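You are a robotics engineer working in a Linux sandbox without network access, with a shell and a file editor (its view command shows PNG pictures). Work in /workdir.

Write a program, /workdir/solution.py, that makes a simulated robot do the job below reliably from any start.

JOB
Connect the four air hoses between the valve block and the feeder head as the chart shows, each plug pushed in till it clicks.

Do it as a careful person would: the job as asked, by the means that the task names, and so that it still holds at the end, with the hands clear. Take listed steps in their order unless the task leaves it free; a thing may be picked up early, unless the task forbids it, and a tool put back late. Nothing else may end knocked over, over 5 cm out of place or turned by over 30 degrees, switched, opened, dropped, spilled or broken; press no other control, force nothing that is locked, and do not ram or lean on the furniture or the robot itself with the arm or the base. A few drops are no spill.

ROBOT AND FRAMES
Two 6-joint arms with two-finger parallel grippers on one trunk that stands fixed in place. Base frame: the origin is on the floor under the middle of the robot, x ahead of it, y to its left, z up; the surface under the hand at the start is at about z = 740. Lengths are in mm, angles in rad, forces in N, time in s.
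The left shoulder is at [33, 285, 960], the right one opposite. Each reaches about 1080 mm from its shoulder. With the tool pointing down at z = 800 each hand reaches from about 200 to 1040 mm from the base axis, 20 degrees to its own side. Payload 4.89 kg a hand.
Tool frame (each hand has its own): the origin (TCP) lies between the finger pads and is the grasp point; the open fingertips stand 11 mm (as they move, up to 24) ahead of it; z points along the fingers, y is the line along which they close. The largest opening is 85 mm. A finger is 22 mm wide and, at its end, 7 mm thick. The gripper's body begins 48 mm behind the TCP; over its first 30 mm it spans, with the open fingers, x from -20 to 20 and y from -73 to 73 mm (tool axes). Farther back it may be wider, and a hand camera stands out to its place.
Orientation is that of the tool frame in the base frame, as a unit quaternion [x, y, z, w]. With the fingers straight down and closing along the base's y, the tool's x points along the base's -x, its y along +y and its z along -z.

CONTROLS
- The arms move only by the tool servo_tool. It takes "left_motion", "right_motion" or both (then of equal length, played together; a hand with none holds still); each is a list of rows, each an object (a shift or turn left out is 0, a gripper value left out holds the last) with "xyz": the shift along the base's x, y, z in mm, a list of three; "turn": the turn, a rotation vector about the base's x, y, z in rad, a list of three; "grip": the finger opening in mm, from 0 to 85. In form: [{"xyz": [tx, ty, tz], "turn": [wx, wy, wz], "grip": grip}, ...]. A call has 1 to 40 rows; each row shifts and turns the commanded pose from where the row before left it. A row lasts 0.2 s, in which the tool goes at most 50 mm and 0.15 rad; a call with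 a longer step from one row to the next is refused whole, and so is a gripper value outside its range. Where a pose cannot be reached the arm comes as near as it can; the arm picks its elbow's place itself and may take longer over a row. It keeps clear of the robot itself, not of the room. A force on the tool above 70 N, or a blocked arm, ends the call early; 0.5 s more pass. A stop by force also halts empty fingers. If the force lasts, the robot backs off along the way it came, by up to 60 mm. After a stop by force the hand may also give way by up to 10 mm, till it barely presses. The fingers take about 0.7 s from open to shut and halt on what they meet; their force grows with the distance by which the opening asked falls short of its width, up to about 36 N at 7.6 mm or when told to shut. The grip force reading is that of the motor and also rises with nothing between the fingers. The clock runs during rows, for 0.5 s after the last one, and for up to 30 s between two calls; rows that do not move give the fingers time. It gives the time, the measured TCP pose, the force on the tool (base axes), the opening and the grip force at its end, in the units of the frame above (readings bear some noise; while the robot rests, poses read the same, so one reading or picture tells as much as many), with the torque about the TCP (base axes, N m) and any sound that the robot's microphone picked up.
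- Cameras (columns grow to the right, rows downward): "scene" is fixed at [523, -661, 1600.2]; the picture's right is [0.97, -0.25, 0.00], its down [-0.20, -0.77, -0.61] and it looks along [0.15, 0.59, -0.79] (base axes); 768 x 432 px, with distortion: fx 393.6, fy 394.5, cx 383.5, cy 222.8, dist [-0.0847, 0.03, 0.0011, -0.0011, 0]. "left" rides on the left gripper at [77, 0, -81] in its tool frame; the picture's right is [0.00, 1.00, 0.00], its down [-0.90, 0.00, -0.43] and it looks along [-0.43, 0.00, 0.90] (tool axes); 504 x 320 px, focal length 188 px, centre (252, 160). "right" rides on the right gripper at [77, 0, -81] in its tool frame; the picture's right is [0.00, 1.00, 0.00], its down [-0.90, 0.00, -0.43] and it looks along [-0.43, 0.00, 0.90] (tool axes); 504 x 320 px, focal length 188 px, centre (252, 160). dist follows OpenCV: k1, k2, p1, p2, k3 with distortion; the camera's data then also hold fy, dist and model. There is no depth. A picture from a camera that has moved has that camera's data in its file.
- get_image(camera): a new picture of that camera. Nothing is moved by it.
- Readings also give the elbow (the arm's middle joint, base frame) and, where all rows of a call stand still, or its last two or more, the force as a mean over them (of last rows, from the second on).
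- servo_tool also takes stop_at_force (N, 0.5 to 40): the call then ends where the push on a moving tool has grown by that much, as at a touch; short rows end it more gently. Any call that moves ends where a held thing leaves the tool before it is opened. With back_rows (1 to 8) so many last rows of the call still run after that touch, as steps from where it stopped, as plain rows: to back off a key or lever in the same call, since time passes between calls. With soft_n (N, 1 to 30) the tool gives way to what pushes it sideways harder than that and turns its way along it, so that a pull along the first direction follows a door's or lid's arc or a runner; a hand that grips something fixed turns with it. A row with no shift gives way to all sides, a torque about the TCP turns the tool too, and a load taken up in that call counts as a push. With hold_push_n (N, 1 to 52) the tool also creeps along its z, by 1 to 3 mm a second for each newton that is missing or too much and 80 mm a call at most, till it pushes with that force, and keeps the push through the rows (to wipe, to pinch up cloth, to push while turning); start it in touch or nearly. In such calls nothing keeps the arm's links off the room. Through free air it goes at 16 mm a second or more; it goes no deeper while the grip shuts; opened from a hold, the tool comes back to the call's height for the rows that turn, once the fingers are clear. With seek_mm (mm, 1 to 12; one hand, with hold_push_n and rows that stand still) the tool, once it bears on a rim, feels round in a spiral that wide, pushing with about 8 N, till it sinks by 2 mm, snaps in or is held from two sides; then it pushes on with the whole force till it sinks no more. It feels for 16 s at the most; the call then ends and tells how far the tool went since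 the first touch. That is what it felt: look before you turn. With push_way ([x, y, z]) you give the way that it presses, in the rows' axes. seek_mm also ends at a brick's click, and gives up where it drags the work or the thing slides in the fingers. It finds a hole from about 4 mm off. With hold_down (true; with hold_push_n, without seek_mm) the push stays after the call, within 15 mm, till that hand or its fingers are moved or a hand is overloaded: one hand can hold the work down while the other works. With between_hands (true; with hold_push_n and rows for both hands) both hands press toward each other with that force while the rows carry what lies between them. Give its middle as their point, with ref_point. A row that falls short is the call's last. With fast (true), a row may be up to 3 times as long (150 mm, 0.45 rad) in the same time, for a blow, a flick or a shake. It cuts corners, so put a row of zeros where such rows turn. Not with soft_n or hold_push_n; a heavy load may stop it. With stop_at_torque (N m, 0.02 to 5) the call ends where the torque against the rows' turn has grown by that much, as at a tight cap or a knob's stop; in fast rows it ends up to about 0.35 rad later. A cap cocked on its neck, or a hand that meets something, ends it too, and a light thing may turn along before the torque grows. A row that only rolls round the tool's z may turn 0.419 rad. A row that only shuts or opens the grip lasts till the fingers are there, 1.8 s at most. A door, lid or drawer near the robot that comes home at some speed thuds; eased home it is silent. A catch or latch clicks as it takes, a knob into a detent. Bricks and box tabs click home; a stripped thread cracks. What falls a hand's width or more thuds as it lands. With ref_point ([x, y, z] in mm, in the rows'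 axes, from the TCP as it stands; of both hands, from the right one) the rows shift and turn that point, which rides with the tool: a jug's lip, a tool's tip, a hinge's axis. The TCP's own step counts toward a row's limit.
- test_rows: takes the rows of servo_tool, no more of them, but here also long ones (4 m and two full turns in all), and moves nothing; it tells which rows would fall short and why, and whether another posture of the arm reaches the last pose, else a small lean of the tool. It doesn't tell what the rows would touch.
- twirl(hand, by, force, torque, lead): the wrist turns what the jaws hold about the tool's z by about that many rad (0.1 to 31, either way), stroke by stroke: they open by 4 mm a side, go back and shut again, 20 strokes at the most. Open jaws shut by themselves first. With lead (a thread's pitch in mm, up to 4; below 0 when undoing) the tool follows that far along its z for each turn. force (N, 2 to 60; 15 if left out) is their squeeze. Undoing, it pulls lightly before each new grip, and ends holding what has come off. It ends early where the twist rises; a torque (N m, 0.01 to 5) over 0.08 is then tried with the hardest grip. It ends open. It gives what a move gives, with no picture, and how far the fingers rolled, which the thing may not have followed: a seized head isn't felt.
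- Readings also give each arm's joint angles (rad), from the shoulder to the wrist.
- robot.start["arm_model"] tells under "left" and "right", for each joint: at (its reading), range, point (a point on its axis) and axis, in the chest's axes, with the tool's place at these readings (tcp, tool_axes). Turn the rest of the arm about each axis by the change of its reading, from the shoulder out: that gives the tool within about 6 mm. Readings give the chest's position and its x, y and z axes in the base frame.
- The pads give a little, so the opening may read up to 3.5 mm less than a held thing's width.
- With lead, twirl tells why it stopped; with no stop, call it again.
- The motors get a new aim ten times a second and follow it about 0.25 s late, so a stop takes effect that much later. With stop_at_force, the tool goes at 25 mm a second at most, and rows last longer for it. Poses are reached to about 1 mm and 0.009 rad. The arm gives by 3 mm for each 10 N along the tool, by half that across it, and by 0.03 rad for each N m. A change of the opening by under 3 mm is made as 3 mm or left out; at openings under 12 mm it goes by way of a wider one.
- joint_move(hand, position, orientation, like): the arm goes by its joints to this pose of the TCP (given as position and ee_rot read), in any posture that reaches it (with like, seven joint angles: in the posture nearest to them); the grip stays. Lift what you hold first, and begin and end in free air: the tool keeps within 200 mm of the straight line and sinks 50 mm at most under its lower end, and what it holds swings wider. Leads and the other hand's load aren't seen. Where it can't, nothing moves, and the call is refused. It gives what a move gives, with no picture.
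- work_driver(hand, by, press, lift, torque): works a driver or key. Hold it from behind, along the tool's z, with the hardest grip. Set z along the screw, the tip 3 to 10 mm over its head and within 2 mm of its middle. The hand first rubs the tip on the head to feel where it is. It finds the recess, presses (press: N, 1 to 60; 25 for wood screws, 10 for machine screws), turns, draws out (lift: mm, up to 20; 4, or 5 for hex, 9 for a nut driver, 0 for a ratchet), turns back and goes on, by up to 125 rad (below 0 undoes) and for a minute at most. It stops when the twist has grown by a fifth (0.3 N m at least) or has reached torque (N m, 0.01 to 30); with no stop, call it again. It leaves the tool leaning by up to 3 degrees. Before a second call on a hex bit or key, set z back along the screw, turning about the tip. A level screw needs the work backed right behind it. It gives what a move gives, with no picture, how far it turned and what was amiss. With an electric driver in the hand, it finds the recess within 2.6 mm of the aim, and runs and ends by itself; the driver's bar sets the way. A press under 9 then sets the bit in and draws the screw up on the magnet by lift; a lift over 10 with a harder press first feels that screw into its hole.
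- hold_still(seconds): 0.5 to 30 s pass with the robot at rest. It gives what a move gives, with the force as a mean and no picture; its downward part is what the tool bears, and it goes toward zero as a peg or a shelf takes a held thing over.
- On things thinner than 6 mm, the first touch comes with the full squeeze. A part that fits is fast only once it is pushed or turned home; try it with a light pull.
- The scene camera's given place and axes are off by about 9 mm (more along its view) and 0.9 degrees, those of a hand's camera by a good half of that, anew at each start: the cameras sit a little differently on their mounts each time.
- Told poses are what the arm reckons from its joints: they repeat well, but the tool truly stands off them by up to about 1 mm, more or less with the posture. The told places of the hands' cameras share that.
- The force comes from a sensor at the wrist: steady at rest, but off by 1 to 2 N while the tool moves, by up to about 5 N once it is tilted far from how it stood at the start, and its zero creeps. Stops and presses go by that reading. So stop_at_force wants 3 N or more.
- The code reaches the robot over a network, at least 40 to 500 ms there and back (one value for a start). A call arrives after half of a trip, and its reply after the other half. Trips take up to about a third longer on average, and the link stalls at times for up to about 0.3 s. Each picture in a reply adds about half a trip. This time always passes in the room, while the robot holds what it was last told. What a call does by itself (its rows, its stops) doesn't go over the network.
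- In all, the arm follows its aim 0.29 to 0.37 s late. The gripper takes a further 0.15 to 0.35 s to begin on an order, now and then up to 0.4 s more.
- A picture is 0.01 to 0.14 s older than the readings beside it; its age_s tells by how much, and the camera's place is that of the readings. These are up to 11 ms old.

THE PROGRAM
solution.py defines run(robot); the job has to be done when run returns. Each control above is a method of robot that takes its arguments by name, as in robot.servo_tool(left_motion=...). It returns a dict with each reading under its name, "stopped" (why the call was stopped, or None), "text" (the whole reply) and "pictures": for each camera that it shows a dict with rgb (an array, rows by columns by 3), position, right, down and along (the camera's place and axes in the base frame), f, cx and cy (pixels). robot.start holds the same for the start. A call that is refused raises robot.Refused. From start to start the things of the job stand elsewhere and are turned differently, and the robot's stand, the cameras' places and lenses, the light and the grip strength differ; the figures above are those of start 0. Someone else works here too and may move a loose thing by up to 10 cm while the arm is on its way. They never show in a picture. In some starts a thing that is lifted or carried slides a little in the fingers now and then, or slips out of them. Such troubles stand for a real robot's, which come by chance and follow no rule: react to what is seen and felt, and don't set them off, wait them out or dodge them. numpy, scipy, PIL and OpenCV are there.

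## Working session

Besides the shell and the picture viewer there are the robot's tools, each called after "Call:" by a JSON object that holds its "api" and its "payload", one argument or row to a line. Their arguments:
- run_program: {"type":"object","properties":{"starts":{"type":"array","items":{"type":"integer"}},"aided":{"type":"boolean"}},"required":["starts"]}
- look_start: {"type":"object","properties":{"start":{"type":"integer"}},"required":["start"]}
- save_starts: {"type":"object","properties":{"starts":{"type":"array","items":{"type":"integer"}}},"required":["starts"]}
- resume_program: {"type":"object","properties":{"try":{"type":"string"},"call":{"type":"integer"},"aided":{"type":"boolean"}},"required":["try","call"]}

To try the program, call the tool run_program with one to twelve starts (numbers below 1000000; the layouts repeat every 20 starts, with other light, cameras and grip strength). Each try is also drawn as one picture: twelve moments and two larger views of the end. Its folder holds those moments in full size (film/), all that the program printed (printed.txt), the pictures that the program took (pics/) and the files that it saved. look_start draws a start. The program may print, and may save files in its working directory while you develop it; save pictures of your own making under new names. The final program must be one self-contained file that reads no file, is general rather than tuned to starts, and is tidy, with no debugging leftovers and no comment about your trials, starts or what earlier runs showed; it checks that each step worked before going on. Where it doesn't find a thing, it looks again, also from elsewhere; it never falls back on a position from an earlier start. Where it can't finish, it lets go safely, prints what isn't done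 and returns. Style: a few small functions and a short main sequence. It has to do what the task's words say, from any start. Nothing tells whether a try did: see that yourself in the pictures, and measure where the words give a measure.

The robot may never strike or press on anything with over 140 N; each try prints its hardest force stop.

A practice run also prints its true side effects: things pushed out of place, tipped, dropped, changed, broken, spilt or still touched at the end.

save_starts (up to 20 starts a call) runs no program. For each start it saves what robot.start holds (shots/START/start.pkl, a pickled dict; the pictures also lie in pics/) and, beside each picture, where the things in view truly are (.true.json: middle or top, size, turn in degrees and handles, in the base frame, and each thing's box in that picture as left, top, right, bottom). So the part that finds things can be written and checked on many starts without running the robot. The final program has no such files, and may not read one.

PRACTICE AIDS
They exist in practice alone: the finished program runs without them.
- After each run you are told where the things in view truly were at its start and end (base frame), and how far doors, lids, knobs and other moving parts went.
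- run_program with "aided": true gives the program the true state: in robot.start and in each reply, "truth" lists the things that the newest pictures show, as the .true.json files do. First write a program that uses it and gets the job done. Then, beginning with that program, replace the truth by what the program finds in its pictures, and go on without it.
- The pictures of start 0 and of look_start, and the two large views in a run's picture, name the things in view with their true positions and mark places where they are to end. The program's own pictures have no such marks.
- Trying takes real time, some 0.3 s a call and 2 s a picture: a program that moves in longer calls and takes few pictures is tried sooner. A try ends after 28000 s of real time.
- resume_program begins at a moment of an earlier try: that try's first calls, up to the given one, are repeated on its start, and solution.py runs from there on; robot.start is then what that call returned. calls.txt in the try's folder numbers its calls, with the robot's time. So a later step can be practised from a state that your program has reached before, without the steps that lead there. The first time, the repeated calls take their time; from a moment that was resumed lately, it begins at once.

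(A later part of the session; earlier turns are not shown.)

View /workdir/v/m0.png

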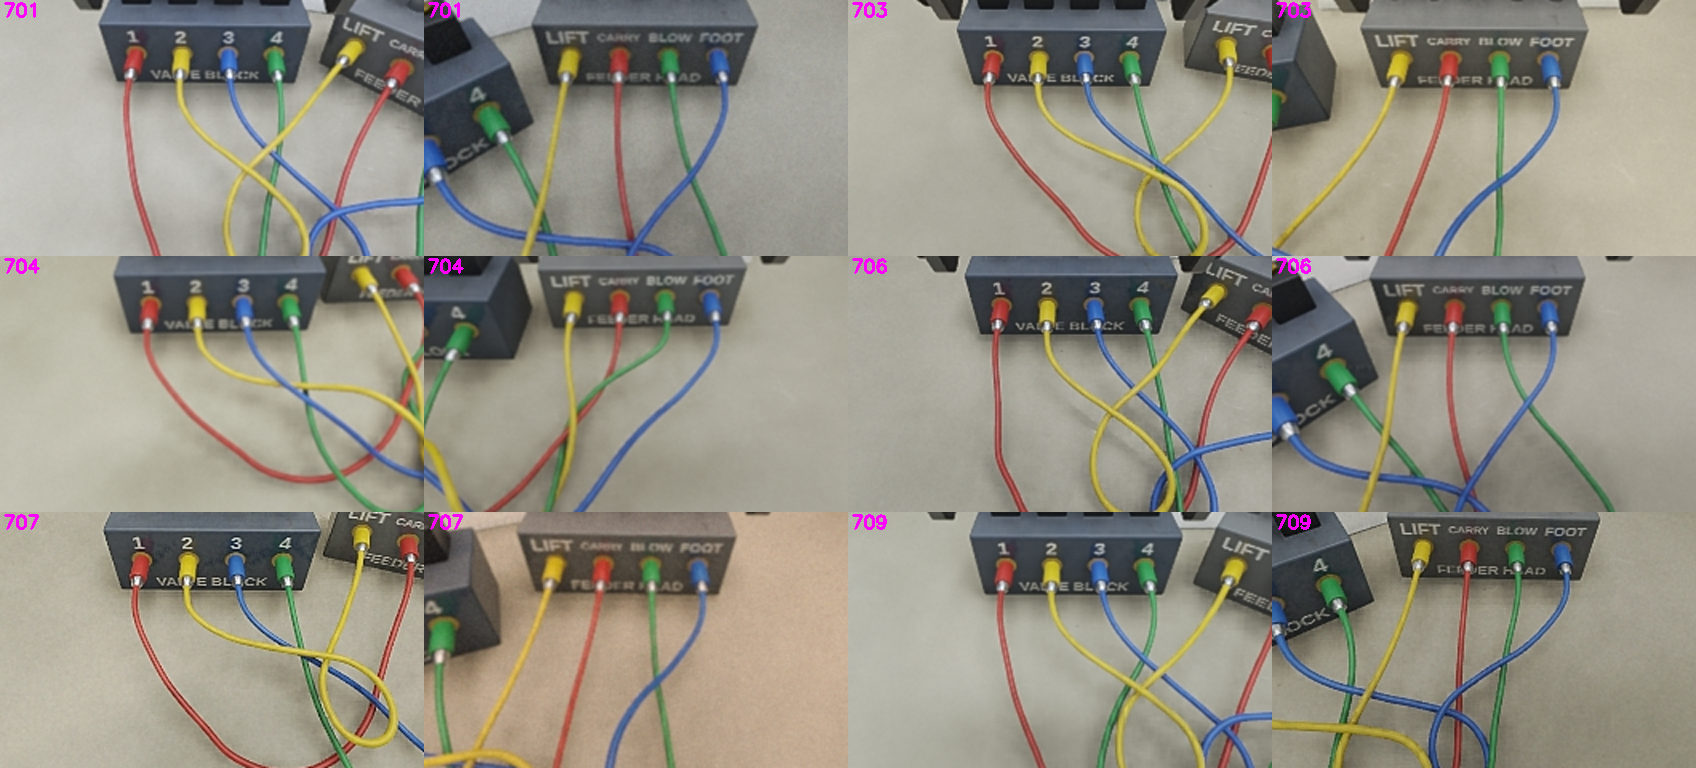

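View /workdir/v/m1.png

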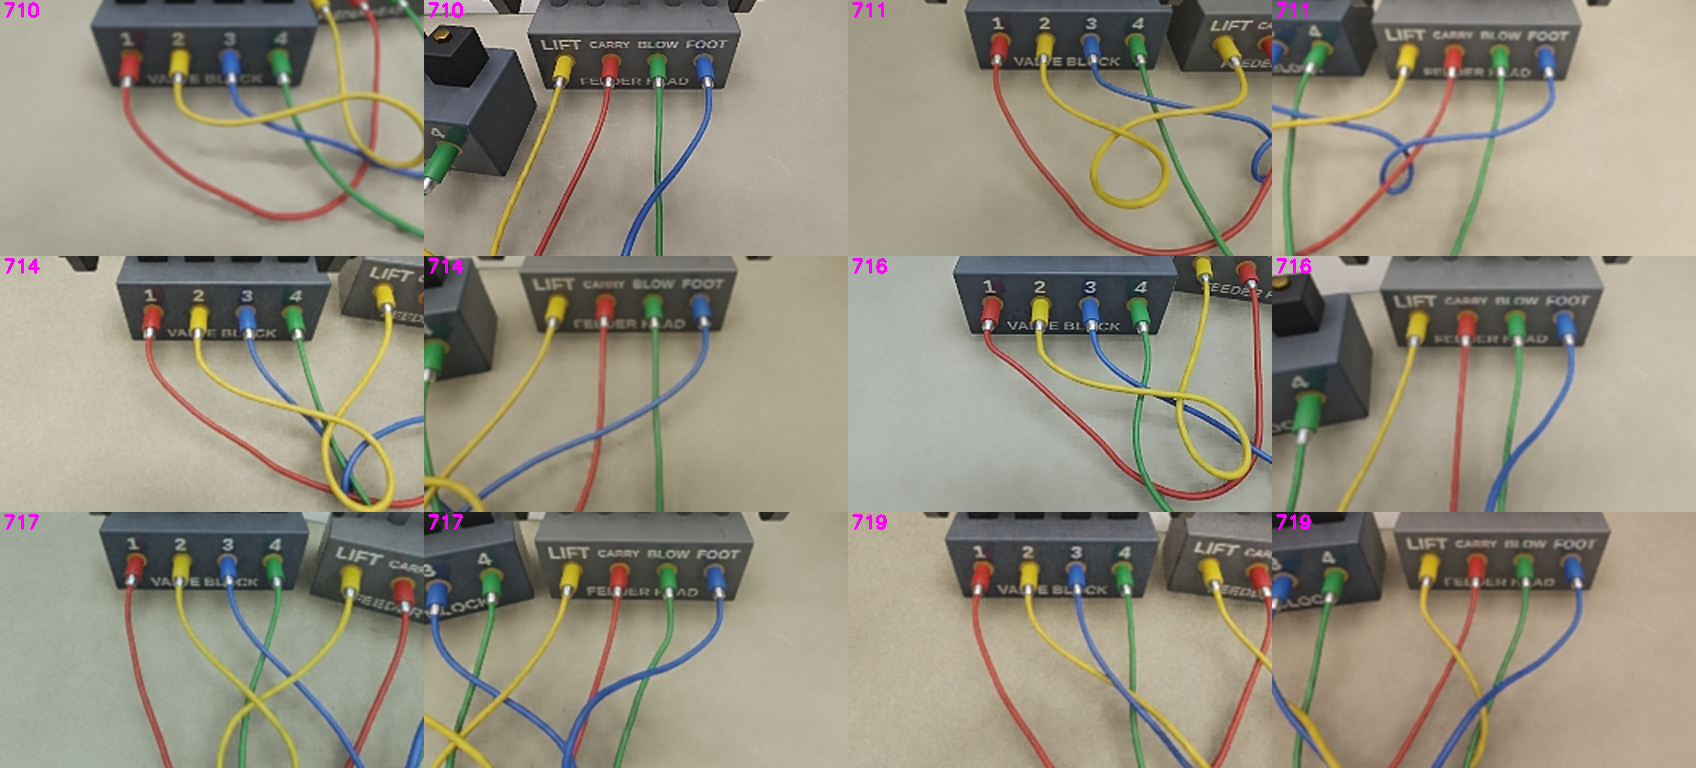

